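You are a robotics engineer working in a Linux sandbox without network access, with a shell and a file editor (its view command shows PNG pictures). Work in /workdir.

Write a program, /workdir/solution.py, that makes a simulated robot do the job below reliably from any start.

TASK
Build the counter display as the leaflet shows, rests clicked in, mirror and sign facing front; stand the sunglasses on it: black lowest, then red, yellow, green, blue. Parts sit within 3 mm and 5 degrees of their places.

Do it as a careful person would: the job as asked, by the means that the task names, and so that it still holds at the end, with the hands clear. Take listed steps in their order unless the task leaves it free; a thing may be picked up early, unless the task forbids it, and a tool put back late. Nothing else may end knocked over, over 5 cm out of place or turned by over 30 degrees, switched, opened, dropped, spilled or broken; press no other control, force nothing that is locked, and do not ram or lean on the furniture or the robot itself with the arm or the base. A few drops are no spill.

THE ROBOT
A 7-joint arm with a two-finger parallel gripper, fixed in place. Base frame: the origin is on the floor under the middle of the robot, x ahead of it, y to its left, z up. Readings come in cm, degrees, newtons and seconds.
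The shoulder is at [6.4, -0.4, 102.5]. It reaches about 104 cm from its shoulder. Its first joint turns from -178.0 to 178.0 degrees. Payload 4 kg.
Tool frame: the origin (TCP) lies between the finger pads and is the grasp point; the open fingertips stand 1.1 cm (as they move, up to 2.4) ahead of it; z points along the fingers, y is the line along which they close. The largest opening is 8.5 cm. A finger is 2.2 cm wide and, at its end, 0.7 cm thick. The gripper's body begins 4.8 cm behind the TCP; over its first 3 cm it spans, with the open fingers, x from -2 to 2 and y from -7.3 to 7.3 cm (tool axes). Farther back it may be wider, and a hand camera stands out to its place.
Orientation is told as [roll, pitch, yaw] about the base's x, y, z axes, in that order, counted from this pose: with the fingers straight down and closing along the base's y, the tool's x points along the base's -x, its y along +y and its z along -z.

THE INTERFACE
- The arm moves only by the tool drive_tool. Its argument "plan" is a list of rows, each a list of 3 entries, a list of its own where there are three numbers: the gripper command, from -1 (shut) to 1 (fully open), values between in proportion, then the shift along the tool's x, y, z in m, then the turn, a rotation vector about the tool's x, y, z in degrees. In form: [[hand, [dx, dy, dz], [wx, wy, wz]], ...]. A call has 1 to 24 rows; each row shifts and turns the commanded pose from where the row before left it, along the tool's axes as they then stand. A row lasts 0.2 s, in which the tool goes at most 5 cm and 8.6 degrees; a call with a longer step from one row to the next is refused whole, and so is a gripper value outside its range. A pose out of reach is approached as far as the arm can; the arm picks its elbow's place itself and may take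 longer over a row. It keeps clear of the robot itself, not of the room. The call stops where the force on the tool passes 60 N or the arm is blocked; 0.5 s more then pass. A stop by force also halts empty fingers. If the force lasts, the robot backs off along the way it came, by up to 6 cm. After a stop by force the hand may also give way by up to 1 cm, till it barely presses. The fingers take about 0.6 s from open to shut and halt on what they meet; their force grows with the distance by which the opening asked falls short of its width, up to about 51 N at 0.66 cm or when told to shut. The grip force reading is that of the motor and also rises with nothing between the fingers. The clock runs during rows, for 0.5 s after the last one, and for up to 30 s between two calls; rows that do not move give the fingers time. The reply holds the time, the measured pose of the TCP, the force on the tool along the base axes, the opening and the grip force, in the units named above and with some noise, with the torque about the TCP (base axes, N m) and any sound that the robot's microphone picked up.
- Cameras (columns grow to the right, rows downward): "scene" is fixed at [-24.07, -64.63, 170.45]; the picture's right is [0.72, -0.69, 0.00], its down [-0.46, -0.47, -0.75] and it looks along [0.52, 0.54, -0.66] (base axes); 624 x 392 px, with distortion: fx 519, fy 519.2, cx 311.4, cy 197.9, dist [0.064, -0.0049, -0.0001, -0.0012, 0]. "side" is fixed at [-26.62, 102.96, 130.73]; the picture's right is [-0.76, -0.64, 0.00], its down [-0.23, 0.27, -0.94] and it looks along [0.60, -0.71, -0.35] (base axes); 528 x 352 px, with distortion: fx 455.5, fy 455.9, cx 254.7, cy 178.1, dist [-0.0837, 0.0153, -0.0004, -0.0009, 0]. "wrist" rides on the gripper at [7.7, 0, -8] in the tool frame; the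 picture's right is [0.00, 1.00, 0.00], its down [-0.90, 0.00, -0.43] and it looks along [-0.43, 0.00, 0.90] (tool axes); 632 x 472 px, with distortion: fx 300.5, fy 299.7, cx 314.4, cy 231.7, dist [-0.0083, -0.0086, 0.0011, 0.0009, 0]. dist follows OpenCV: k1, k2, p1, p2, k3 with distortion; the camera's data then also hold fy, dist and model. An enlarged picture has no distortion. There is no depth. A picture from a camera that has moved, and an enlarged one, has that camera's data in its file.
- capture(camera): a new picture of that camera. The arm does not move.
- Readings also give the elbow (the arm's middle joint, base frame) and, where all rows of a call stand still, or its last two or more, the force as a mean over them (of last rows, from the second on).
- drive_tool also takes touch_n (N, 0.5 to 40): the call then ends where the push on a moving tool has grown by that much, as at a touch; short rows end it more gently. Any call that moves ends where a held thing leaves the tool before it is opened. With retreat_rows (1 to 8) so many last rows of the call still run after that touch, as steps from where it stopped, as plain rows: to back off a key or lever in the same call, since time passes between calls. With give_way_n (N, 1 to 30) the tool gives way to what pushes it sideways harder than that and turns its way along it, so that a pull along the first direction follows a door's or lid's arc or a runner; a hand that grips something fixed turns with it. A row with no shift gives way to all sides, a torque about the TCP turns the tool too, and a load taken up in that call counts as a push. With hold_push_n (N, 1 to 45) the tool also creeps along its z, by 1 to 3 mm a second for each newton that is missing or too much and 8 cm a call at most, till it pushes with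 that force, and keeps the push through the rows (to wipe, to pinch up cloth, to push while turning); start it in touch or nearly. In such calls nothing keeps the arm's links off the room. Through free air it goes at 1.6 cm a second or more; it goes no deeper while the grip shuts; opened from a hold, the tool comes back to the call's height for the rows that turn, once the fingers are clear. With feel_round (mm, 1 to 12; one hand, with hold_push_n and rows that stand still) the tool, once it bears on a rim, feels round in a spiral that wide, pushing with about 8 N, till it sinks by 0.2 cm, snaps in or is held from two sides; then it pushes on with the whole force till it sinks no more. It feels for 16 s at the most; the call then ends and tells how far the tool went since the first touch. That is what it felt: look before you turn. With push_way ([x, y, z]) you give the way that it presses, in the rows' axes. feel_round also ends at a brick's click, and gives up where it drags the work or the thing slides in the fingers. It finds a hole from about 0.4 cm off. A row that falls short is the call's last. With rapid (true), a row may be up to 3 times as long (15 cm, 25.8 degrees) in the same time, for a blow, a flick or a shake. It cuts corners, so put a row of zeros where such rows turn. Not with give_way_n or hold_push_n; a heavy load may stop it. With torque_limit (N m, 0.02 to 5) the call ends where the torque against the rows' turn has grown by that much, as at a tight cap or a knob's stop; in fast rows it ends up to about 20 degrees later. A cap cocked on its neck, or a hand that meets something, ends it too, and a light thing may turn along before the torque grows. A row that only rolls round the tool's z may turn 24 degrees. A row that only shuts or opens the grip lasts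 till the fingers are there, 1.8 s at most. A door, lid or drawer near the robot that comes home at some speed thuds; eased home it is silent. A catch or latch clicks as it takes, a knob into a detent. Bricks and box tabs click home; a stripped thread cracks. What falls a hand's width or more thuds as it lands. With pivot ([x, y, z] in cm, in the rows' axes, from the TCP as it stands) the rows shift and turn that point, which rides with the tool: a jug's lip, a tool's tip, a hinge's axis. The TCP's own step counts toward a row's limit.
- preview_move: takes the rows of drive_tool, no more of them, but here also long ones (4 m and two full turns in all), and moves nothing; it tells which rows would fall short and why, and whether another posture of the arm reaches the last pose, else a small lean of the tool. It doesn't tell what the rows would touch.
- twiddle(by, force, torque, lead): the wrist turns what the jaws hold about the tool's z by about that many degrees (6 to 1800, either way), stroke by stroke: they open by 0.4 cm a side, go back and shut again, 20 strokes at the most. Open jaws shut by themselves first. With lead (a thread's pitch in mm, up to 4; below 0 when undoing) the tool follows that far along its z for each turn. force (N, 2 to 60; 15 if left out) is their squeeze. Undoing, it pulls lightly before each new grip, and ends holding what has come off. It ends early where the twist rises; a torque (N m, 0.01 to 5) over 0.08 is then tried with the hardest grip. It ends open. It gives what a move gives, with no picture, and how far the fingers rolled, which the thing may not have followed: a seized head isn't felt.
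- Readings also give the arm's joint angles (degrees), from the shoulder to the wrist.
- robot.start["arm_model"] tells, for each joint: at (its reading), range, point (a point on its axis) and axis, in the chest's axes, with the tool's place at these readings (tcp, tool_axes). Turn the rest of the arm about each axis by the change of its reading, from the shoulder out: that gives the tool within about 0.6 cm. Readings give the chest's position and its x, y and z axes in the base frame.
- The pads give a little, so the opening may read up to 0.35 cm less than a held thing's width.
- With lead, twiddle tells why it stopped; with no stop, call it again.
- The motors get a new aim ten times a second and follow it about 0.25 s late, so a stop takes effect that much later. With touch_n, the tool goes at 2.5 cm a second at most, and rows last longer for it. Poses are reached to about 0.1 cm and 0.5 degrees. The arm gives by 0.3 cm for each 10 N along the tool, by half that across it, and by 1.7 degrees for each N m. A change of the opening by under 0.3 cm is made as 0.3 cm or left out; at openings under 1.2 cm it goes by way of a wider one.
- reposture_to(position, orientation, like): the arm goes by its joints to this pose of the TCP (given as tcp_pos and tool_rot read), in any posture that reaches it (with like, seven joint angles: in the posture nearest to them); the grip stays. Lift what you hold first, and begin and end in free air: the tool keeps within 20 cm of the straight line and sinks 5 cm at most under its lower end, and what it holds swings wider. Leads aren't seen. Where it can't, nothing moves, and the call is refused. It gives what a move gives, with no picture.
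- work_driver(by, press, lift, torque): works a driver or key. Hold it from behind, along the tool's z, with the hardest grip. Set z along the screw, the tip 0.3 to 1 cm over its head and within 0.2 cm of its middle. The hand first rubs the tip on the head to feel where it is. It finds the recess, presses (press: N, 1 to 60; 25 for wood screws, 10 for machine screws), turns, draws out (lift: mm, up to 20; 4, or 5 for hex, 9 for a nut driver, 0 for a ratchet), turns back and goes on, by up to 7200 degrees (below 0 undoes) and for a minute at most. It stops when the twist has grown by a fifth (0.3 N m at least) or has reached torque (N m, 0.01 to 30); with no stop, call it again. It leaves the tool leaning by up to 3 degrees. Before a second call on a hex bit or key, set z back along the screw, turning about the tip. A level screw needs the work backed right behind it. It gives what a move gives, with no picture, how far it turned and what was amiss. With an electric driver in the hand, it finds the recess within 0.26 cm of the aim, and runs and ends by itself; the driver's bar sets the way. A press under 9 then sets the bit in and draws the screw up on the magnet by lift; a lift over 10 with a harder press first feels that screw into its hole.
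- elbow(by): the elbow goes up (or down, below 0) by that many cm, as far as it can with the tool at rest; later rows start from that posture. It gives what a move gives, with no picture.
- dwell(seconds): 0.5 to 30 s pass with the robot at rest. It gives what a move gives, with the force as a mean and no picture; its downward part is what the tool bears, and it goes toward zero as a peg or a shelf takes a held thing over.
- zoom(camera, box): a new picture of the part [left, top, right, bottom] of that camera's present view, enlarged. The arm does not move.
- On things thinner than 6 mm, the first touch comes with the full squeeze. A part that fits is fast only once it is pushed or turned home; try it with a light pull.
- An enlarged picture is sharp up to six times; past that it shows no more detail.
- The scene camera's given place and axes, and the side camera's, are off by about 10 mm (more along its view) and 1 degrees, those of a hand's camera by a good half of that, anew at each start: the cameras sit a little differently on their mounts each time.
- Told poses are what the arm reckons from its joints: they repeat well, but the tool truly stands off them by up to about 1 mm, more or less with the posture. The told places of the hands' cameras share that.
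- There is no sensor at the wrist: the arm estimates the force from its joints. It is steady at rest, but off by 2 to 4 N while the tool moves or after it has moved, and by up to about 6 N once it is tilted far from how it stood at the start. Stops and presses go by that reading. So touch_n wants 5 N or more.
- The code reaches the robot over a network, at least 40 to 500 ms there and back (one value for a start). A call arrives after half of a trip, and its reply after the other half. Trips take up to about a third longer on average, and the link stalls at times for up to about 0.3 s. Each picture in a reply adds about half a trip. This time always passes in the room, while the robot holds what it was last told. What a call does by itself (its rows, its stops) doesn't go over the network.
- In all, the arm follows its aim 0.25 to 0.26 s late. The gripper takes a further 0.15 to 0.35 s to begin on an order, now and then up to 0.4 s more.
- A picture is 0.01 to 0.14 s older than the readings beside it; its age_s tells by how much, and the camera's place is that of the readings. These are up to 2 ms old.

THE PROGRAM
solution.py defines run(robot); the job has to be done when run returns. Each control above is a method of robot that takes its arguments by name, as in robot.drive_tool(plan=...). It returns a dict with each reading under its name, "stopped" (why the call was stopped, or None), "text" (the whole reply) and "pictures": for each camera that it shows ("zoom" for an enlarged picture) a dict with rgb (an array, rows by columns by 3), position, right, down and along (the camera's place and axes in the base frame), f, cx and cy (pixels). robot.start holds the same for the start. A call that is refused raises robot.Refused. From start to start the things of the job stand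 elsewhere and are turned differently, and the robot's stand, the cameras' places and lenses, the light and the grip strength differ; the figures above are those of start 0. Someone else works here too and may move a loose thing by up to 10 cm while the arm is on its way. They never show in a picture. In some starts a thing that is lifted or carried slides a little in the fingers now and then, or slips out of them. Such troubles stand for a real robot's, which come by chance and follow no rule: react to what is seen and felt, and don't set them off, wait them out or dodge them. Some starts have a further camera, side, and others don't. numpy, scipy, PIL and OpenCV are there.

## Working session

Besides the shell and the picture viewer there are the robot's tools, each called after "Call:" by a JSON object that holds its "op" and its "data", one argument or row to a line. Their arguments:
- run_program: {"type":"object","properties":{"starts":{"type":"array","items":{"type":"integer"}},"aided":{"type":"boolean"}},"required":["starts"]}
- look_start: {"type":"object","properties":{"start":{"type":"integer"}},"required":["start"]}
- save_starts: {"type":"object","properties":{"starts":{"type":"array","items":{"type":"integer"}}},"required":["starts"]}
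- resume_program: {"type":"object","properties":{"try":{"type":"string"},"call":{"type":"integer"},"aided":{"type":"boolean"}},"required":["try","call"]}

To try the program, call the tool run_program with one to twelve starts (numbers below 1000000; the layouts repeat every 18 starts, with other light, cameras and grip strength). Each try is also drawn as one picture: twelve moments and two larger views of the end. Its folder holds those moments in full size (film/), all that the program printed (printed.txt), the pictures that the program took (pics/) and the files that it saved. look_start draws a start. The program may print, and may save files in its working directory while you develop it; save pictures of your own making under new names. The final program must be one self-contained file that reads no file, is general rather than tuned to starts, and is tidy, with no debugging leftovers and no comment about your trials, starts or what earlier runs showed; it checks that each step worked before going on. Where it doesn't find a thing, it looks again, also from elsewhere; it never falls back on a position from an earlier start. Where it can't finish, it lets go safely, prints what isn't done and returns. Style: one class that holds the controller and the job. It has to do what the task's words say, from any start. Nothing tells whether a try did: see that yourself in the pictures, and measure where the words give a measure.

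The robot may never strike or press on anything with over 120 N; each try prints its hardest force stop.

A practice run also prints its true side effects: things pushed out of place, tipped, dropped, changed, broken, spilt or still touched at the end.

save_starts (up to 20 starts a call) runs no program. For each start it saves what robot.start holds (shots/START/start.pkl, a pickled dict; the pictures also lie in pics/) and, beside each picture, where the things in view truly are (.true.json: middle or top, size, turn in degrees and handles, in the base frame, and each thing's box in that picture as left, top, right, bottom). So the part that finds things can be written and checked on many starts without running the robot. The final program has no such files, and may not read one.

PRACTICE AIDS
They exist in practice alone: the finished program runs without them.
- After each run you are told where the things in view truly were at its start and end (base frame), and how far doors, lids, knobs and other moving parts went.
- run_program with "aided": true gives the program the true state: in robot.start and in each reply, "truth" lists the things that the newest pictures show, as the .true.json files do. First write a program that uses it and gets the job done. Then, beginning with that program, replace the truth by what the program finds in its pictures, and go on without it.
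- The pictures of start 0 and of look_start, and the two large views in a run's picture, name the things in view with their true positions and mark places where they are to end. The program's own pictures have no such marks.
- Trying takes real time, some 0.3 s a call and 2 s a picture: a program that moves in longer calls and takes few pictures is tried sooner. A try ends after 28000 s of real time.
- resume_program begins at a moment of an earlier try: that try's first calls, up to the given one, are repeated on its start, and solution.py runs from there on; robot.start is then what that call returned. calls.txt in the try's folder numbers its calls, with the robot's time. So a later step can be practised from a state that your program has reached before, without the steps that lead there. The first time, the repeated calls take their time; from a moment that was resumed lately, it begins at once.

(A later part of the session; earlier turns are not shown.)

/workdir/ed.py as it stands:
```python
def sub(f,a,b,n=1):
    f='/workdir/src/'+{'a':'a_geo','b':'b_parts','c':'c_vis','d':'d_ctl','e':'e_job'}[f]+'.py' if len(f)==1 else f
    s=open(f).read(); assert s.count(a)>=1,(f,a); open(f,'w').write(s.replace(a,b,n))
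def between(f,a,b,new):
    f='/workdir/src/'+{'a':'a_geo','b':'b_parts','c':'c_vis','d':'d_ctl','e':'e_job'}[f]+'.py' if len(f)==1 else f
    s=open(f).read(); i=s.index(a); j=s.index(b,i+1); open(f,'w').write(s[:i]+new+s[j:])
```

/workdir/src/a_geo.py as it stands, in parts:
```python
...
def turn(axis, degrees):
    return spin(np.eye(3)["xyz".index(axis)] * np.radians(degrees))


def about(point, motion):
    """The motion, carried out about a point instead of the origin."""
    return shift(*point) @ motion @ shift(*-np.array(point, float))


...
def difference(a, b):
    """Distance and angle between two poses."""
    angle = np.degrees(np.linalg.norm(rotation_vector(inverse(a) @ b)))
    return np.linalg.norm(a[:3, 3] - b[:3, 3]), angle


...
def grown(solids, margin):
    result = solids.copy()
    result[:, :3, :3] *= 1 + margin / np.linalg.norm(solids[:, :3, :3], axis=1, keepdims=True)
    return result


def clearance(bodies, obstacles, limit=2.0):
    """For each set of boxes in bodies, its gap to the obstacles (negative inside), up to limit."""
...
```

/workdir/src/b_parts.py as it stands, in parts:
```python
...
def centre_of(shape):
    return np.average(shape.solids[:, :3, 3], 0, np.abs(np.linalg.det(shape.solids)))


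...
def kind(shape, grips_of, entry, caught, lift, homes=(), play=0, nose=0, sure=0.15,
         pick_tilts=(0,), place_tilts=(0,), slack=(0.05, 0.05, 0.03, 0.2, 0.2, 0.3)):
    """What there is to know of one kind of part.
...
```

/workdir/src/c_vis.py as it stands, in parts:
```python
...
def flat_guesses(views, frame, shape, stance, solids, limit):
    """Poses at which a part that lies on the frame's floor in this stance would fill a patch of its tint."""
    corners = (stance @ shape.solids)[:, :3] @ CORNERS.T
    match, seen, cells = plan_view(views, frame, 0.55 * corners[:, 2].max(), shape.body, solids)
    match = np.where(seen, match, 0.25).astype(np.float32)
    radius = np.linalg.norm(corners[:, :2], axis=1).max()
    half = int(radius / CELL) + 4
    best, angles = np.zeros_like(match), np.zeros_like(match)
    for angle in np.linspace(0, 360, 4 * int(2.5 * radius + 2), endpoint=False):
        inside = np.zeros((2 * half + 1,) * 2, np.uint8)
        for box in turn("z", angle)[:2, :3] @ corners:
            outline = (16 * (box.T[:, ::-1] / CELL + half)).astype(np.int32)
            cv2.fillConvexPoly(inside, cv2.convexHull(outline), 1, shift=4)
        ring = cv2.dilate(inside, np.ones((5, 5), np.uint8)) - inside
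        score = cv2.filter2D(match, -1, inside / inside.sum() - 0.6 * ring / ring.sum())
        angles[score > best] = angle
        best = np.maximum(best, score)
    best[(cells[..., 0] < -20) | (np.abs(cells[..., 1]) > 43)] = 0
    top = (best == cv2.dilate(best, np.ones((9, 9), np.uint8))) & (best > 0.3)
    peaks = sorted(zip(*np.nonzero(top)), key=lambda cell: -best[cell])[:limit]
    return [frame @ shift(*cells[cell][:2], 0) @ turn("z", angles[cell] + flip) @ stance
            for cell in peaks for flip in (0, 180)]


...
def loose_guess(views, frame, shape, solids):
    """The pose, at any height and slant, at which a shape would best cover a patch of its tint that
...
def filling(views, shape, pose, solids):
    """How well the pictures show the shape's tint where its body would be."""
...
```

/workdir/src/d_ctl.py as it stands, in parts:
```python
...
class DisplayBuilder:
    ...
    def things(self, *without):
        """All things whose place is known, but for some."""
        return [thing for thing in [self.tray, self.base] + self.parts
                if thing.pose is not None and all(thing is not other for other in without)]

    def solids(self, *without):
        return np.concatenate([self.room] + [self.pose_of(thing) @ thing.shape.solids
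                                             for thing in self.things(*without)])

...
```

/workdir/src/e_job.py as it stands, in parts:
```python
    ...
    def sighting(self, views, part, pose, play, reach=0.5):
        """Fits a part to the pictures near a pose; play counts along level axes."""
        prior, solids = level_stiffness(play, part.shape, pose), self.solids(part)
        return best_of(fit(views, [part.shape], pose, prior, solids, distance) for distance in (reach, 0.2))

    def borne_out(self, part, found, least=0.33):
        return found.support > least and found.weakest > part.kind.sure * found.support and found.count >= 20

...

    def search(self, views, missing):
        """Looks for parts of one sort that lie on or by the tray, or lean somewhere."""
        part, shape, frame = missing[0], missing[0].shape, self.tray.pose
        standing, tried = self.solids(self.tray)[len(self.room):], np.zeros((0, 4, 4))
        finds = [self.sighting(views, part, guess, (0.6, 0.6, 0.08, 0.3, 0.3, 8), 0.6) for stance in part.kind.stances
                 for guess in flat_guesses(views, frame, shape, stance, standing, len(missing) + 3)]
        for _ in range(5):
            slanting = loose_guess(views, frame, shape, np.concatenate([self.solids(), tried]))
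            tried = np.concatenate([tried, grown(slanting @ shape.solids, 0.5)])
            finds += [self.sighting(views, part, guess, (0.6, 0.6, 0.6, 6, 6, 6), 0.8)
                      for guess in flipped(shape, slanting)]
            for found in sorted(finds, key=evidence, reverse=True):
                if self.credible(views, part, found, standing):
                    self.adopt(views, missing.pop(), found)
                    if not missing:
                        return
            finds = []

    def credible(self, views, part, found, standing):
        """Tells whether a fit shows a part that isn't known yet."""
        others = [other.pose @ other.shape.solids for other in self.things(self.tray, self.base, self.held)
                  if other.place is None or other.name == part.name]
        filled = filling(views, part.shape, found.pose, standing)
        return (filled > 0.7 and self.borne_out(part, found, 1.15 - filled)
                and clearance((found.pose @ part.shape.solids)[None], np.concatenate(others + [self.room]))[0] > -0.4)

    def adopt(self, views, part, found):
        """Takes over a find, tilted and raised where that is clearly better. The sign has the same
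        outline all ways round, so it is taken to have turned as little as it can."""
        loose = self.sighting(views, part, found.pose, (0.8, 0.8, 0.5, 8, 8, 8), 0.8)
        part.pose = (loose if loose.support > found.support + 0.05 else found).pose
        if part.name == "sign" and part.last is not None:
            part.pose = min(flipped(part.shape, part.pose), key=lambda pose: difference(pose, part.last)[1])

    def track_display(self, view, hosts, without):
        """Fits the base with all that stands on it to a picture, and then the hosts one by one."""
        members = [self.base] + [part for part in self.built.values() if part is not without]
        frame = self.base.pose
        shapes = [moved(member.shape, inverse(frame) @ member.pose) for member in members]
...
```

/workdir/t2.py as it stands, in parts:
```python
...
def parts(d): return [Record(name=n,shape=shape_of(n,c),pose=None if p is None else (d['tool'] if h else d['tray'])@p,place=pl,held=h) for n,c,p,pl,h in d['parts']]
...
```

```bash
cd /workdir && cat devhook.py resume.py ed.py build.sh lg.sh t17.py t15.py dv.py
```

```text
import pickle, time, traceback, warnings
warnings.simplefilter("ignore")
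np.set_printoptions(precision=2,suppress=True,linewidth=170)
def S(f): return '%.2f/%.2f'%(f.support,f.weakest)
def P6(T): return '[%.2f %.2f %.2f | %.1f %.1f %.1f]'%(*T[:3,3],*Rotation.from_matrix(T[:3,:3]).as_euler('xyz',degrees=True))
LOG=open('log.txt','w'); CALLS=open('moves.txt','w')
def log(*a): print(*a,file=LOG,flush=True)
_fit=fit; LAST=[]
def fit(*a,**k):
    r=_fit(*a,**k); LAST.append(r); del LAST[:-9]; return r
_best=best_of; BEST=[0]
def best_of(F): BEST[0]=_best(F); return BEST[0]
class Spy:
    def __init__(s,robot): s.r=robot; s.truth=robot.start.get('truth') or []; s.n=0
    def __getattr__(s,k):
        f=getattr(s.r,k)
        if k in('start','Refused'): return f
        def g(**a):
            s.n+=1; r=f(**a)
            if k!='zoom': print(s.n,k[:6],len(a.get('plan',[])),*[x for x in a if x!='plan'],'t%.1f'%r['t'],r['tcp_pos'],r['tool_rot'],'F',r['force'],'w',r['width'],(r.get('stopped') or '')[:50],file=CALLS,flush=True)
            if k=='zoom' and a['camera']=='wrist': s.truth=r.get('truth') or []
            return r
        return g
class Dev(DisplayBuilder):
    n=0; notes=[]
    def __init__(s,robot): super().__init__(Spy(robot))
    def rel(s,T): return P6(inverse(s.tray.pose)@T)
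    def note(s,*a): Dev.notes.append(' '.join(map(str,a))+' t%.0f'%s.last['t'])
    def tr(s,p):
        if p.pose is None: return ''
        e=p.shape.edges.reshape(-1,3); c=apply(s.pose_of(p),(e.min(0)+e.max(0))/2)
        T=[t for t in s.robot.truth if p.name in t['name'] and (p.colour or '') in t['name']]
        if not T: return ''
        t=min(T,key=lambda t:np.linalg.norm(t['centre']-c))
        if p.name=='rest' and np.linalg.norm(t['centre']-c)>2: return ''
        return 'TRUE%s y%.0f t%d'%((t['centre']-c).round(2),t['yaw'],t['tilt'])
    def state(s): return dict(tray=s.tray.pose,base=s.base.pose,room=s.room,opening=s.opening,tool=s.tool,width=s.width,cams={c.name:(c.mount,c.wood) for c in [s.wrist,*s.cameras.values()]},
        parts=[(p.name,p.colour,None if p.pose is None else s.pose_of(p),p.place,p is s.held) for p in s.parts],clicked=[p.clicked for p in s.parts])
    def look(s,*a,**k):
        v=super().look(*a,**k); w=v.camera is s.wrist; Dev.n+=w
        pickle.dump(dict(rgb=v.rgb,told=v.told,f=v.f,centre=v.centre,robot=v.robot,name=v.camera.name,truth=s.robot.truth,call=s.robot.n,**s.state()),open('v%03d%s.pkl'%(Dev.n,'' if w else v.camera.name),'wb'))
        if w: log('   v%d t%.0f c%d'%(Dev.n,s.last['t'],s.robot.n),'q',s.joints.round().astype(int),'w',s.width)
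        return v
    def read(s,r):
        super().read(r); s.last=r
        if (r.get('stopped') and 'as was asked' not in r['stopped']) or s.fell_short or 'heard' in r.get('text',''): log('   ! t%.1f'%r['t'],r['tcp_pos'],r['force'],'w',r['width'],[l[:75] for l in r['text'].split('\n') if l.startswith(('stopp','out','heard','fel'))])
        if 'left the tool' in (r.get('stopped') or '') and getattr(s,'held',None): s.note('SLIP',s.held.name)
        if 'thud' in r.get('text',''): s.note('thud')
    def set_up_camera(s,c):
        r=super().set_up_camera(c); log('camera',c.name,r,'%.2f %d'%(LAST[-1].support,LAST[-1].count),P6(c.mount),c.wood); return r
    def steadied(s,v,play,*a):
        p=v.pose; r=super().steadied(v,play,*a)
        if play[0]<.5: log('   far',v.camera.name,'%.2f %d'%(r.support,r.count),(inverse(p)@v.pose)[:3,3])
        return r
    def survey(s):
        r=super().survey(); log('tray',P6(s.tray.pose),'base',s.rel(s.base.pose),'mount',P6(s.wrist.mount),'wood',s.wrist.wood,r); return r
    def take_stock(s,views):
        old=[p.pose for p in s.parts]; r=super().take_stock(views); log('STOCK',r,len(views),'v%d'%Dev.n)
        for p,o in zip(s.parts,old):
            if p.place is None and (o is None or p.pose is None or max(np.divide(difference(o,p.pose),(.6,5)))>1): log('  stock',p.name,p.colour or '',None if p.pose is None else s.rel(p.pose),s.tr(p))
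        if not r: s.note('lost',*[p.name for p in s.parts if p.pose is None])
        return r
    def choose(s,place):
        t=time.time(); m=super().choose(place); pickle.dump(dict(call=s.robot.n,**s.state()),open('s_%.0f.pkl'%s.last['t'],'wb'))
        if m: log('MOVE t%.0f c%d'%(s.last['t'],s.robot.n),*place,'from',s.rel(m.part.pose),'grip',m.grip.width,m.grip.contact,'dir',m.grip.pose[:3,2],'cam',m.grip.pose[:3,0].round(),'tilts',m.pick_tilt,m.place_tilt,'cost %.1f'%m.cost,'' if m.place else 'stage '+s.rel(m.stage))
        else: log('NO MOVE',place); s.note('nomove',*place)
        return m
    def recognise(s,views,part,pose,reach=.5):
        r=super().recognise(views,part,pose,reach)
        F=sorted(LAST[-1-(part.name=='shelf'):],key=lambda f:-f.support)
        if len(views)<3 or not r: log('   seen' if len(views)<3 else '  stock not',part.name,r,*map(S,F),F[0].count,P6(inverse(pose)@F[0].pose),s.tr(part))
        return r
    def pick(s,m):
        r=super().pick(m); log('   picked',r,'w',s.width,'F',s.force)
        if not r: s.note('nopick',m.part.name)
        return r
    def track_held(s,v):
        a=s.held.pose; r=super().track_held(v); log('   held',r,S(LAST[-2]),S(LAST[-1]),LAST[-1].count,P6(inverse(a)@s.held.pose),'slid',P6(inverse(s.tool@a)@LAST[-1].pose),s.tr(s.held)); return r
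    def track_display(s,v,hosts,without):
        a=s.base.pose; r=super().track_display(v,hosts,without); f=LAST[-1-len(hosts)*r]
        log('   disp',r,'%.2f %d'%(f.support,f.count),P6(inverse(a)@s.base.pose),*[s.tr(h) for h in hosts]); return r
    def lower(s,m,*a):
        r,f=super().lower(m,*a); log('   lowered left %.2f'%s.height_left(m),'F',s.force-f,'lat',(s.tool-s.carry_pose(m,0))[:2,3])
        if not r: s.note('retry',m.part.name)
        return r,f
    def thread(s,m):
        r,f=super().thread(m); log('   threaded',r,'left %.2f'%s.height_left(m),'F',s.force-f,'lat',(s.tool-s.carry_pose(m,0))[:2,3])
        if not r: s.note('retry',m.part.name)
        return r,f
    def wipe(s,way,steps,e):
        n=s.robot.n; r=super().wipe(way,steps,e); log('   wipe','xy'[int(abs(way[1])>.5)],r,'calls',n,s.robot.n); return r
    def press(s,free,limit):
        z=s.tool[2,3]; r=super().press(free,limit); log('   press',r,'F',s.force-free,'dz %.2f'%(s.tool[2,3]-z))
        if not r: s.note('noclick')
        return r
    def seated(s,place,views,*a):
        r=super().seated(place,views,*a); f=BEST[0]
        log('   seated',r,S(f),f.count,P6(inverse(s.seat(place))@f.pose),s.tr(s.built[place]))
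        if not r: s.note('unseated',*place,r)
        return r
DisplayBuilder=Dev; _run=run
def run(robot):
    t=time.time()
    if 'arm_model' in robot.start: pickle.dump(robot.start,open('start.pkl','wb'))
    try: _run(robot)
    except Exception: log(traceback.format_exc()); print(traceback.format_exc()[-300:])
    print('notes',Dev.notes[:14],'real %.0f'%(time.time()-t))

import glob
def rdir(run): return glob.glob('/workdir/runs/%s'%run.replace('/','_start'))[0]
def restore(s,d):
    s.tray.pose,s.base.pose,s.room,s.opening=d['tray'],d['base'],d['room'],d['opening']
    for c in [s.wrist,*s.cameras.values()]:
        if c.name in d['cams']: c.mount,c.wood=d['cams'][c.name]
    s.built={}; s.held=None
    for p,(n,c,pose,place,h),k in zip(s.parts,d['parts'],d['clicked']):
        p.pose,p.place,p.clicked=pose,place,k
        if place: s.built[place]=p; p.sits=True
        if h: s.held=p; p.pose=inverse(d['tool'])@pose
    return s

def resumed(robot,run,t):
    n=int(run.split('/')[1]); real=robot.start
    class R:
        start=pickle.load(open(f'/workdir/shots/{n}/start.pkl' if n<18 else rdir(run)+'/start.pkl','rb'))
        def __getattr__(s,k): return getattr(robot,k)
    s=Dev(R()); s.read(real); d=pickle.load(open(rdir(run)+'/s_%d.pkl'%t,'rb')); restore(s,d); s.robot.n=d['call']
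    s.cameras={k:c for k,c in s.cameras.items() if k in d['cams']}
    return s
SHOTS=[]
def snap(s,part,label,cams=('side',),margin=3):
    for c in cams:
        v=DisplayBuilder.__mro__[1].look(s,s.outline(part,s.pose_of(part)),margin,s.cameras.get(c))
        im=v.rgb[:,:,::-1].copy(); cv2.putText(im,label,(5,25),0,.8,(0,255,0),2); SHOTS.append(cv2.resize(im,(420,290),interpolation=cv2.INTER_AREA))
    ims=SHOTS+[SHOTS[0]*0]*(-len(SHOTS)%3)
    cv2.imwrite('sheet.png',np.vstack([np.hstack(ims[i:i+3]) for i in range(0,len(ims),3)]))
def guarded(f):
    def run(robot):
        global _run
        _run=f; _devrun(robot)
    return run
_devrun=run
def sub(f,a,b,n=1):
    f='/workdir/src/'+{'a':'a_geo','b':'b_parts','c':'c_vis','d':'d_ctl','e':'e_job'}[f]+'.py' if len(f)==1 else f
    s=open(f).read(); assert s.count(a)>=1,(f,a); open(f,'w').write(s.replace(a,b,n))
def between(f,a,b,new):
    f='/workdir/src/'+{'a':'a_geo','b':'b_parts','c':'c_vis','d':'d_ctl','e':'e_job'}[f]+'.py' if len(f)==1 else f
    s=open(f).read(); i=s.index(a); j=s.index(b,i+1); open(f,'w').write(s[:i]+new+s[j:])
#!/bin/bash
cd /workdir; cat src/a_geo.py src/b_parts.py src/c_vis.py src/d_ctl.py src/e_job.py "$@" > solution.py; python3 -c "import solution"
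#!/bin/bash
# lg.sh RUN START PATTERN [N]
grep -v "far s" /workdir/runs/$1_start$2/log.txt | sed -n "/$3/,\$p" | cut -c1-${5:-200} | head -${4:-40}
exec(open('/workdir/dv.py').read())
import time
def truth(s,p,T):
    e=p.shape.edges.reshape(-1,3); c=apply(p.pose,(e.min(0)+e.max(0))/2)
    T=[t for t in T if p.name in t['name'] and (p.colour or '') in t['name']]
    if not T: return ''
    t=min(T,key=lambda t:np.linalg.norm(t['centre']-c))
    return 'TRUE%s y%.0f t%d'%((t['centre']-c).round(2),t['yaw'],t['tilt']) if np.linalg.norm(t['centre']-c)<3 or p.name!='rest' else ''
def stock(run,ns,pick=lambda p:False,survey=False):
    V=[load(run,n) for n in ns]
    s=builder(run,pickle.load(open(sorted(glob.glob(rdir(run)+'/s_*.pkl'),key=lambda f:int(f.split('s_')[-1][:-4]))[0],'rb')) if survey else V[-1].d)
    for v in V: v.camera=s.wrist; v.pose=v.told@s.wrist.mount
    if survey:
        for p in s.parts: p.pose=None
        s.set_kit(s.base.pose,s.tray.pose)
    for p in s.parts:
        if pick(p): p.pose=None
    old=[p.pose for p in s.parts]; t=time.time(); r=s.take_stock(V); print(run,r,'%.0fs'%(time.time()-t)); ch=[]
    for p,o in zip(s.parts,old):
        if p.pose is None: print('   none',p.name,p.colour); continue
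        if o is None or difference(o,p.pose)[0]>.6:
            q=inverse(s.tray.pose)@p.pose; ch.append(p); tr=truth(s,p,sum([v.d['truth'] for v in V],[]))
            if survey and p.name in('shelf','glasses') and q[2,2]>.99 and q[0,0]>.99 and 'y-90' in tr and abs(q[2,3])<.15: continue
            f=s.sighting(V,p,p.pose,(.1,.1,.1,1,1,1),.2); print('  ',p.name,p.colour or '',q[:3,3],'x',q[:3,0],'up',q[2,:3],'%.2f/%.2f'%(f.support,f.weakest),tr)
    return s,V,ch
if 't17' in sys.argv[0]:
    stock('032/18',(33,34,35)); stock('032/18',range(36,42)); stock('029/3',(84,85,86)); stock('030/2',(1,2,3))
    for n in (28,29,22,25): stock('032/%d'%n,range(2,8),survey=True)
exec(open('/workdir/dv.py').read())
def surveyed(run):
    ns=range(2,8); V=[load(run,n) for n in ns]
    f=sorted(glob.glob(rdir(run)+'/s_*.pkl'),key=lambda f:int(f.split('s_')[-1][:-4]))[0]
    s=builder(run,pickle.load(open(f,'rb')))
    for v in V: v.camera=s.wrist; v.pose=v.told@s.wrist.mount
    return s,V
if 't15' in sys.argv[0]:
  for run in ('032/22','032/28'):
    s,V=surveyed(run); G=[p for p in s.parts if p.name=='glasses']
    for p,h in zip(G,KINDS['glasses'].homes): p.pose=s.tray.pose@h
    for k,p in enumerate(G):
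        row=[]
        for j,h in enumerate(KINDS['glasses'].homes):
            q=G[j]; old=q.shape; q.shape=p.shape
            f=s.sighting(V,q,q.pose,(0.4,0.4,0.08,0.5,1.5,3),.5); l=s.sighting(V,q,f.pose,(0.8,0.8,0.5,8,8,8),0.8); q.shape=old
            row.append('%.2f/%.2f>%.2f'%(f.support,f.weakest,l.support))
        print(run,p.colour[:3],*row)
"""dev helpers"""
import pickle,sys,json,glob
exec(''.join(open('/workdir/src/'+f).read() for f in ('a_geo.py','b_parts.py','c_vis.py','d_ctl.py','e_job.py')))
np.set_printoptions(precision=2,suppress=True,linewidth=170)
MODELS={k:v.shape for k,v in KINDS.items()}
MID=[(50.1,7.5),(55,12.5),(50,2.5),(60,17.5),(50,12.5),(60,12.5),(60,22.5),(45,17.5),(60,7.5),(60,12.5),(55,12.5),(50,2.5),(50,2.5),(65,7.5),(50,12.5),(55,12.5),(60,12.5),(60,17.5)]
def P6(T): return '[%.2f %.2f %.2f | %.1f %.1f %.1f]'%(*T[:3,3],*Rotation.from_matrix(T[:3,:3]).as_euler('xyz',degrees=True))
def sheet(ims,cols,scale=1,out='/workdir/v/a.png'):
    ims=[cv2.resize(i,(int(632*scale),int(472*scale)),interpolation=cv2.INTER_AREA) for i in ims]
    ims+=[ims[0]*0]*(-len(ims)%cols)
    cv2.imwrite(out,np.vstack([np.hstack(ims[i:i+cols]) for i in range(0,len(ims),cols)]))
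def rdir(run): return glob.glob('/workdir/runs/%s'%run.replace('/','_start'))[0]
def restore(s,d):
    s.tray.pose,s.base.pose,s.room,s.opening=d['tray'],d['base'],d['room'],d['opening']
    for c in [s.wrist,*s.cameras.values()]:
        if c.name in d['cams']: c.mount,c.wood=d['cams'][c.name]
    s.built={}; s.held=None
    for p,(n,c,pose,place,h),k in zip(s.parts,d['parts'],d['clicked']):
        p.pose,p.place,p.clicked=pose,place,k
        if place: s.built[place]=p
        if h: s.held=p; p.pose=inverse(d['tool'])@pose
    return s
def builder(run,d):
    n=int(run.split('/')[1]); f=f'/workdir/shots/{n}/start.pkl'
    s=DisplayBuilder(Record(start=pickle.load(open(f if glob.glob(f) else '/workdir/shots/0/start.pkl','rb')))); s.tool=s.aim=d['tool']; s.width=d['width']
    return restore(s,d)
def load(run,n,name=''):
    d=pickle.load(open(rdir(run)+'/v%03d%s.pkl'%(n,name),'rb')); m,w=d['cams'][d['name']]
    t=d['told']; p=dict(rgb=d['rgb'],position=t[:3,3],right=t[:3,0],down=t[:3,1],along=t[:3,2],f=d['f'],cx=d['centre'][0],cy=d['centre'][1])
    v=make_view(p,Record(mount=m,wood=w,name=d['name']),d['robot']); v.d=d; return v
def state(run,t): return builder(run,pickle.load(open(rdir(run)+'/s_%d.pkl'%t,'rb')))
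def draw(v,s,things=None,im=None,col=(255,0,255)):
    im=v.rgb[:,:,::-1].copy() if im is None else im
    for t in things or s.things(s.tray):
        P,_=edge_samples(v,t.shape,s.pose_of(t),s.solids(),4)
        for q in project(v,apply(s.pose_of(t),P))[0]: cv2.circle(im,tuple(int(round(a*16)) for a in q),9,col,-1,cv2.LINE_AA,4)
    return im
def show(items,cols=3,scale=.75,over=False):
    ims=[]
    for run,n,name in items:
        v=load(run,n,name); im=draw(v,builder(run,v.d)) if over else v.rgb[:,:,::-1].copy()
        cv2.putText(im,'%s %d%s'%(run,n,name),(5,22),0,.7,(0,255,0),2); ims.append(im)
    sheet(ims,cols,scale)
def nominal(n):
    s=DisplayBuilder(Record(start=pickle.load(open(f'/workdir/shots/{n}/start.pkl','rb'))))
    K=shift(MID[n][0]+.25,MID[n][1],74.92); s.set_kit(K,K)
    for p,i in zip([p for p in s.parts if p.name=='glasses'],(3,0,4,1,2)): p.pose=K@p.kind.homes[i]
    for i,p in enumerate(p for p in s.parts if p.name=='shelf'): p.pose=K@shift(-15.5+6*i,28,0)
    return s
def weights(v,s,p,pose):
    im=cv2.resize(v.rgb[:,:,::-1].copy(),None,fx=1,fy=1)
    for it in gather([v],[p.shape],pose,s.solids(p),.1):
        for q,w in zip(it.pixels,edge_pull(it,pose,.02)[2]): cv2.circle(im,tuple(int(round(a*16)) for a in q),20,(0,int(255*w),int(255*(1-w))),-1,cv2.LINE_AA,4)
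    return im
```

```bash
cd /workdir && cp -r src src_032x && cat > /tmp/p.py <<'EOF'
from ed import *
between('e','    def search(self','    def track_display','''    def search(self, views, missing):
        """Looks for parts of one sort that lie flat on or by the tray, and then for those that lean."""
        part, shape, frame = missing[0], missing[0].shape, self.tray.pose
        standing, tried = self.solids(self.tray)[len(self.room):], np.zeros((0, 4, 4))
        finds = [self.sighting(views, part, guess, (0.6, 0.6, 0.08, 0.3, 0.3, 8), 0.6) for stance in part.kind.stances
                 for guess in flat_guesses(views, frame, shape, stance, standing, len(missing) + 3)]
        self.adopt(views, missing, [found for found in finds if found.support > 0.6], standing)
        for _ in range(5):
            if not missing:
                break
            slanting = loose_guess(views, frame, shape, np.concatenate([self.solids(), tried]))
            tried = np.concatenate([tried, grown(slanting @ shape.solids, 0.5)])
            guesses = [found.pose for found in finds if found.support > 0.35]
            guesses += [pose @ about(centre_of(shape), turn("y", roll))
                        for pose in flipped(shape, slanting) for roll in (0, -25, 25)]
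            finds = [self.sighting(views, part, guess, (0.6, 0.6, 0.6, 6, 6, 6), 0.8) for guess in guesses]
            self.adopt(views, missing, finds, standing)
            finds = []

    def credible(self, views, part, found, standing):
        """Tells whether a fit shows a part that isn't known yet."""
        others = [other.pose @ other.shape.solids for other in self.things(self.tray, self.base, self.held)
                  if other.place is None or other.name == part.name]
        filled = filling(views, part.shape, found.pose, standing)
        return (filled > 0.45 and self.borne_out(part, found, max(1.2 - filled, 0.45))
                and clearance((found.pose @ part.shape.solids)[None], np.concatenate(others + [self.room]))[0] > -0.4)

    def adopt(self, views, missing, finds, standing):
        """Takes the best finds for missing parts. The sign has the same outline all ways round, so
        it is taken to have turned as little as it can."""
        for found in sorted(finds, key=evidence, reverse=True):
            if missing and self.credible(views, missing[-1], found, standing):
                part = missing.pop()
                part.pose = found.pose
                if part.name == "sign" and part.last is not None:
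                    part.pose = min(flipped(part.shape, part.pose), key=lambda pose: difference(pose, part.last)[1])

''')
sub('c','best[(cells[..., 0] < -20) | (np.abs(cells[..., 1]) > 43)] = 0','best[(np.abs(cells[..., 0] + 1.5) > 18.5) | (np.abs(cells[..., 1]) > 43)] = 0')
EOF
python3 /tmp/p.py && time python3 t17.py
```

```text
032/18 True 5s
   shelf  [1.38 1.14 6.03] x [0.98 0.19 0.01] up [0.01 0.46 0.89] 0.69/0.67 TRUE[-0.08  0.03 -0.07] y-79 t27
032/18 True 8s
   shelf  [1.28 0.5  7.06] x [-0.95 -0.04 -0.3 ] up [-0.3   0.42 -0.86] 0.73/0.51 TRUE[-0.11 -0.    0.2 ] y-79 t27
029/3 True 5s
   glasses yellow [  9.25 -25.34   1.24] x [-0.12 -0.    0.99] up [ 0.99  0.01 -0.12] 0.59/0.51 TRUE[-0.02  0.02 -0.21] y-95 t100
030/2 True 3s
   rest  [  7.95 -35.38   1.9 ] x [-0.1   0.59  0.8 ] up [ 0.8  -0.   -0.59] 0.76/0.73 
032/28 True 7s
   shelf  [-16.62  22.2   -0.02] x [-1.    0.06  0.  ] up [0. 0. 1.] 0.81/0.77 TRUE[ 0.16 -0.08 -0.05] y86 t0
032/29 True 9s
   shelf  [ 7.88 34.    0.03] x [-1.   -0.02 -0.  ] up [-0.  0.  1.] 0.86/0.85 TRUE[-0.    0.18 -0.07] y91 t0
   rest  [-11.16 -39.35   0.98] x [-0. -0.  1.] up [ 1. -0. -0.] 0.81/0.81 TRUE[0.09 0.18 0.02] y-71 t90
032/22 True 9s
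   rest  [ -5.11 -34.48   1.01] x [-0.  0.  1.] up [ 1. -0.  0.] 0.83/0.80 
032/25 True 7s
   shelf  [-15.81  30.19   0.02] x [-1.    0.02  0.  ] up [0. 0. 1.] 0.79/0.74 TRUE[ 0.08 -0.02 -0.03] y89 t0
   shelf  [ 9.56 28.49  0.08] x [1.   0.01 0.  ] up [ 0. -0.  1.] 0.82/0.79 TRUE[ 0.12 -0.05 -0.09] y-89 t0
   shelf  [ 3.69 30.09  0.05] x [ 1.   -0.05 -0.  ] up [-0. -0.  1.] 0.86/0.85 TRUE[ 0.09 -0.04 -0.06] y-93 t0
real	0m54.234s
user	0m54.108s
sys	0m0.432s
```

```bash
cd /workdir && grep -n "MOVE" runs/032_start25/log.txt | cut -c1-60 | head -20; grep -n "snap\|retry\|pop" runs/032_start25/log.txt | head -20
```

```text
32:MOVE t68 c24 side 0 from [-0.19 13.68 0.14 | -0.1 -0.1 -0
52:MOVE t100 c48 side 1 from [-0.21 -13.69 0.16 | -0.0 0.0 -
72:MOVE t125 c68 shelf 0 from [-9.49 27.99 0.07 | 0.0 -0.0 -
94:MOVE t161 c91 shelf 1 from [-15.81 30.19 0.02 | 0.0 -0.0 
116:MOVE t202 c118 shelf 2 from [-3.49 28.00 0.07 | 0.0 -0.0
138:MOVE t232 c139 shelf 3 from [3.69 30.09 0.05 | -0.0 0.0 
160:MOVE t265 c164 shelf 4 from [9.56 28.49 0.08 | -0.1 -0.1
182:MOVE t300 c187 rest 0 from [-14.96 -37.97 0.90 | 0.0 -0.
337:NO MOVE ('rest', 0)
389:MOVE t637 c312 rest 0 from [-26.28 7.57 0.96 | 77.6 -86.
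459:MOVE t744 c342 rest 0 from [-27.37 -29.14 0.99 | -3.1 -9
540:NO MOVE ('rest', 0)
585:MOVE t909 c384 rest 0 from [-27.31 -29.16 0.99 | -6.5 -9
677:NO MOVE ('rest', 0)
196:   ! t342.3 [34.81, 17.52, 82.25] [-2.3, -3.5, 22.0] w 1.2 ['heard: snap']
238:   ! t514.9 [34.12, 0.68, 84.79] [1.9, -2.1, -2.1] w 0.0 ['heard: pop', 'stopped in row 24: the held thing left the tool; the commanded pose is now ']
```

```bash
cd /workdir && sed -n 182,240p runs/032_start25/log.txt | grep -v "far s" | cut -c1-170; awk '$1>=194 && $1<=212' runs/032_start25/moves.txt | cut -c1-150
```

```text
MOVE t300 c187 rest 0 from [-14.96 -37.97 0.90 | 0.0 -0.1 -0.1] grip 1.2 [-0.72  0.    0.85] dir [ 0.  0. -1.] cam [-1.  0.  0.] tilts 0 0 cost 0.0 
   v41 t312 c190 q [ -14   22   35  129  -22   35 -115] w 2.84
   seen rest True 0.71/0.62 255 [-0.00 -0.05 0.00 | -0.0 -0.1 0.1] TRUE[-0.02 -0.01  0.09] y-90 t0
   picked True w 1.2 F [ 0.9 -0.5 -2. ]
   v42 t334 c199 q [  3  26 -37 122  25  39 122] w 1.2
   disp True 0.79 892 [0.10 -0.06 0.04 | 0.0 0.0 -0.1] TRUE[ 0.09 -0.01 -0.03] y-90 t0
   held True 0.52/0.46 0.54/0.46 53 [0.02 -0.01 0.01 | -0.0 -0.3 0.0] slid [0.02 -0.01 0.09 | -0.0 -1.6 0.0] TRUE[0.02 0.04 0.01] y-90 t0
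   v43 t337 c203 q [  5  28 -35 123  28  36 121] w 1.2
   disp True 0.81 767 [-0.03 0.00 0.04 | 0.0 0.0 0.0] TRUE[ 0.11 -0.   -0.08] y-90 t0
   held True 0.14/0.06 0.41/0.16 60 [-0.00 0.04 1.74 | 0.8 -2.8 0.3] slid [-0.84 -0.08 0.25 | -0.5 14.7 -1.5] TRUE[ 0.13 -0.03 -1.7 ] y-90 t0
   ! t342.3 [34.81, 17.52, 82.25] [-2.3, -3.5, 22.0] w 1.2 ['heard: snap']
   lowered left 1.40 F [ -1.8  -1.3 -26.2] lat [0.02 0.09]
   v44 t364 c213 q [  4  33 -36 121  28  38 120] w 1.2
   disp True 0.81 591 [-0.12 0.03 0.01 | 0.0 0.0 0.2] TRUE[ 0.03  0.09 -0.09] y-90 t0
   held True 0.03/0.00 0.49/0.31 28 [0.12 0.00 0.02 | 0.0 0.8 -0.0] slid [0.12 0.00 0.02 | 0.0 0.8 -0.0] TRUE[-0.24  0.01 -1.38] y-90 t0
   lowered left 1.40 F [ -2.8  -3.  -17.8] lat [0.12 0.06]
   v45 t392 c224 q [  3  30 -38 122  29  39 119] w 1.2
   disp True 0.41 888 [-0.06 0.02 -0.00 | 0.0 0.0 0.2] TRUE[-0.12 -0.1   1.41] y-90 t1
   held True 0.28/0.21 0.59/0.58 38 [-0.30 0.05 -0.75 | 0.4 -10.6 -0.0] slid [-0.38 -0.08 -0.58 | 0.3 -12.3 -1.3] TRUE[ 0.45 -0.13 -0.58] y-90 t0
   v46 t396 c228 q [ -2  38 -41 112  23  51 128] w 1.2
   disp True 0.48 742 [0.21 0.01 0.00 | 0.0 0.0 0.0] TRUE[-0.13 -0.11  0.61] y-90 t10
   held True 0.65/0.50 0.68/0.53 50 [-0.05 0.00 -0.00 | -0.0 -0.2 0.0] slid [-0.05 -0.00 -0.03 | -0.0 -0.3 0.0] TRUE[ 0.39 -0.05 -0.75] y-90 t10
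   lowered left 0.78 F [13.8 -3.7  6.8] lat [-0.01 -0.03]
   v47 t424 c240 q [ -2  39 -42 111  24  52 127] w 1.2
   disp True 0.49 718 [0.17 0.08 0.01 | 0.0 0.0 0.5] TRUE[-0.1  -0.01  0.6 ] y-89 t8
   held True 0.62/0.48 0.66/0.51 50 [0.02 -0.00 -0.05 | -0.0 -0.7 0.0] slid [0.02 -0.00 -0.05 | -0.0 -0.7 0.0] TRUE[ 0.41 -0.06 -0.62] y-90 t8
   lowered left 0.77 F [ 2.  -5.2  8.4] lat [-0.01 -0.03]
   v48 t453 c252 q [ 15  31 -15 111   3  51 149] w 1.2
   disp False 0.24 993 [0.00 0.00 0.00 | 0.0 0.0 -0.0] TRUE[ 0.1  -0.11  2.3 ] y-89 t8
   held True 0.68/0.52 0.66/0.40 43 [0.03 -0.00 -0.00 | 0.0 0.0 0.0] slid [0.05 -0.00 -0.03 | 0.0 0.2 -0.0] TRUE[ 0.34 -0.1  -0.58] y-90 t8
   v49 t456 c256 q [ 16  33 -15 111   4  49 149] w 1.2
   disp True 0.43 736 [0.35 0.08 0.02 | 0.0 0.0 0.8] TRUE[-0.24 -0.04  0.78] y-89 t8
   held True 0.72/0.59 0.73/0.62 50 [-0.01 0.00 -0.00 | -0.0 -0.1 0.0] slid [0.00 -0.00 -0.04 | -0.0 -0.1 0.0] TRUE[ 0.34 -0.05 -0.68] y-89 t8
   lowered left 0.72 F [ 1.3 -4.8  9. ] lat [0.04 0.03]
   v50 t483 c267 q [ 14  34 -18 110   6  49 148] w 1.2
   disp True 0.42 728 [0.40 0.10 0.02 | 0.0 0.0 1.2] TRUE[-0.14  0.04  0.66] y-87 t8
   held True 0.70/0.58 0.71/0.60 50 [0.03 -0.00 -0.00 | -0.0 0.0 0.0] slid [0.04 -0.00 -0.03 | -0.0 0.1 0.0] TRUE[ 0.32 -0.06 -0.63] y-87 t8
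   lowered left 0.71 F [ 0.6 -1.4  8.2] lat [0.05 0.06]
   ! t514.9 [34.12, 0.68, 84.79] [1.9, -2.1, -2.1] w 0.0 ['heard: pop', 'stopped in row 24: the held thing left the tool; the commanded pose is now ']
   ! t516.7 [34.12, 0.63, 84.8] [1.8, -1.0, -2.3] w 3.0 ['heard: thud, thud, thud']
   v51 t520 c281 q [ -4   7  41 118 -21  73  55] w 3.0
194 drive_ 2 t319.1 [29.64, -20.5, 79.05] [0.1, -0.4, 0.1] F [0.2, -1.4, -0.4] w 1.2 
195 drive_ 5 touch_n t320.8 [29.58, -20.48, 80.62] [0.1, -0.4, 0.1] F [0.9, -0.5, -2.0] w 1.2 
196 drive_ 24 t326.4 [31.74, -4.68, 89.15] [-0.2, 0.3, 149.9] F [0.4, -1.1, -1.3] w 1.2 
197 drive_ 24 t331.9 [34.26, 13.59, 89.23] [0.4, -0.3, -37.6] F [-0.7, -0.7, -1.7] w 1.2 
198 drive_ 9 t334.4 [34.69, 17.57, 85.22] [0.1, -0.2, -0.2] F [-0.5, 0.3, -1.3] w 1.2 
202 drive_ 3 t337.3 [34.77, 17.52, 83.49] [0.0, -0.2, 0.3] F [0.2, -0.6, -0.3] w 1.2 
206 drive_ 4 t341.1 [34.84, 17.52, 82.37] [-0.9, 2.0, -0.7] F [-1.2, -1.9, 10.9] w 1.2 
207 drive_ 2 t342.3 [34.81, 17.52, 82.25] [-0.6, 2.4, -0.6] F [-2.3, -3.5, 22.0] w 1.2 
208 drive_ 2 t343.4 [34.83, 17.53, 82.23] [-0.7, 2.8, -0.4] F [-3.3, -3.6, 34.2] w 1.2 
209 drive_ 8 touch_n t344.7 [34.83, 17.51, 82.09] [-0.8, 3.2, -0.4] F [1.2, -0.5, -1.6] w 1.2 stopped in row 3: the force on the tool changed by
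210 drive_ 4 hold_push_n feel_round push_way t362.1 [34.79, 17.59, 82.0] [-0.9, 3.5, 0.3] F [-5.1, -4.9, 8.0] w 1.2 
211 drive_ 2 t363.2 [34.8, 17.6, 82.0] [-1.0, 3.5, -0.1] F [-4.8, -5.4, 10.9] w 1.2 
212 drive_ 2 t364.3 [34.79, 17.59, 81.99] [-0.9, 3.2, -0.5] F [-4.3, -4.1, 13.2] w 1.2 
```

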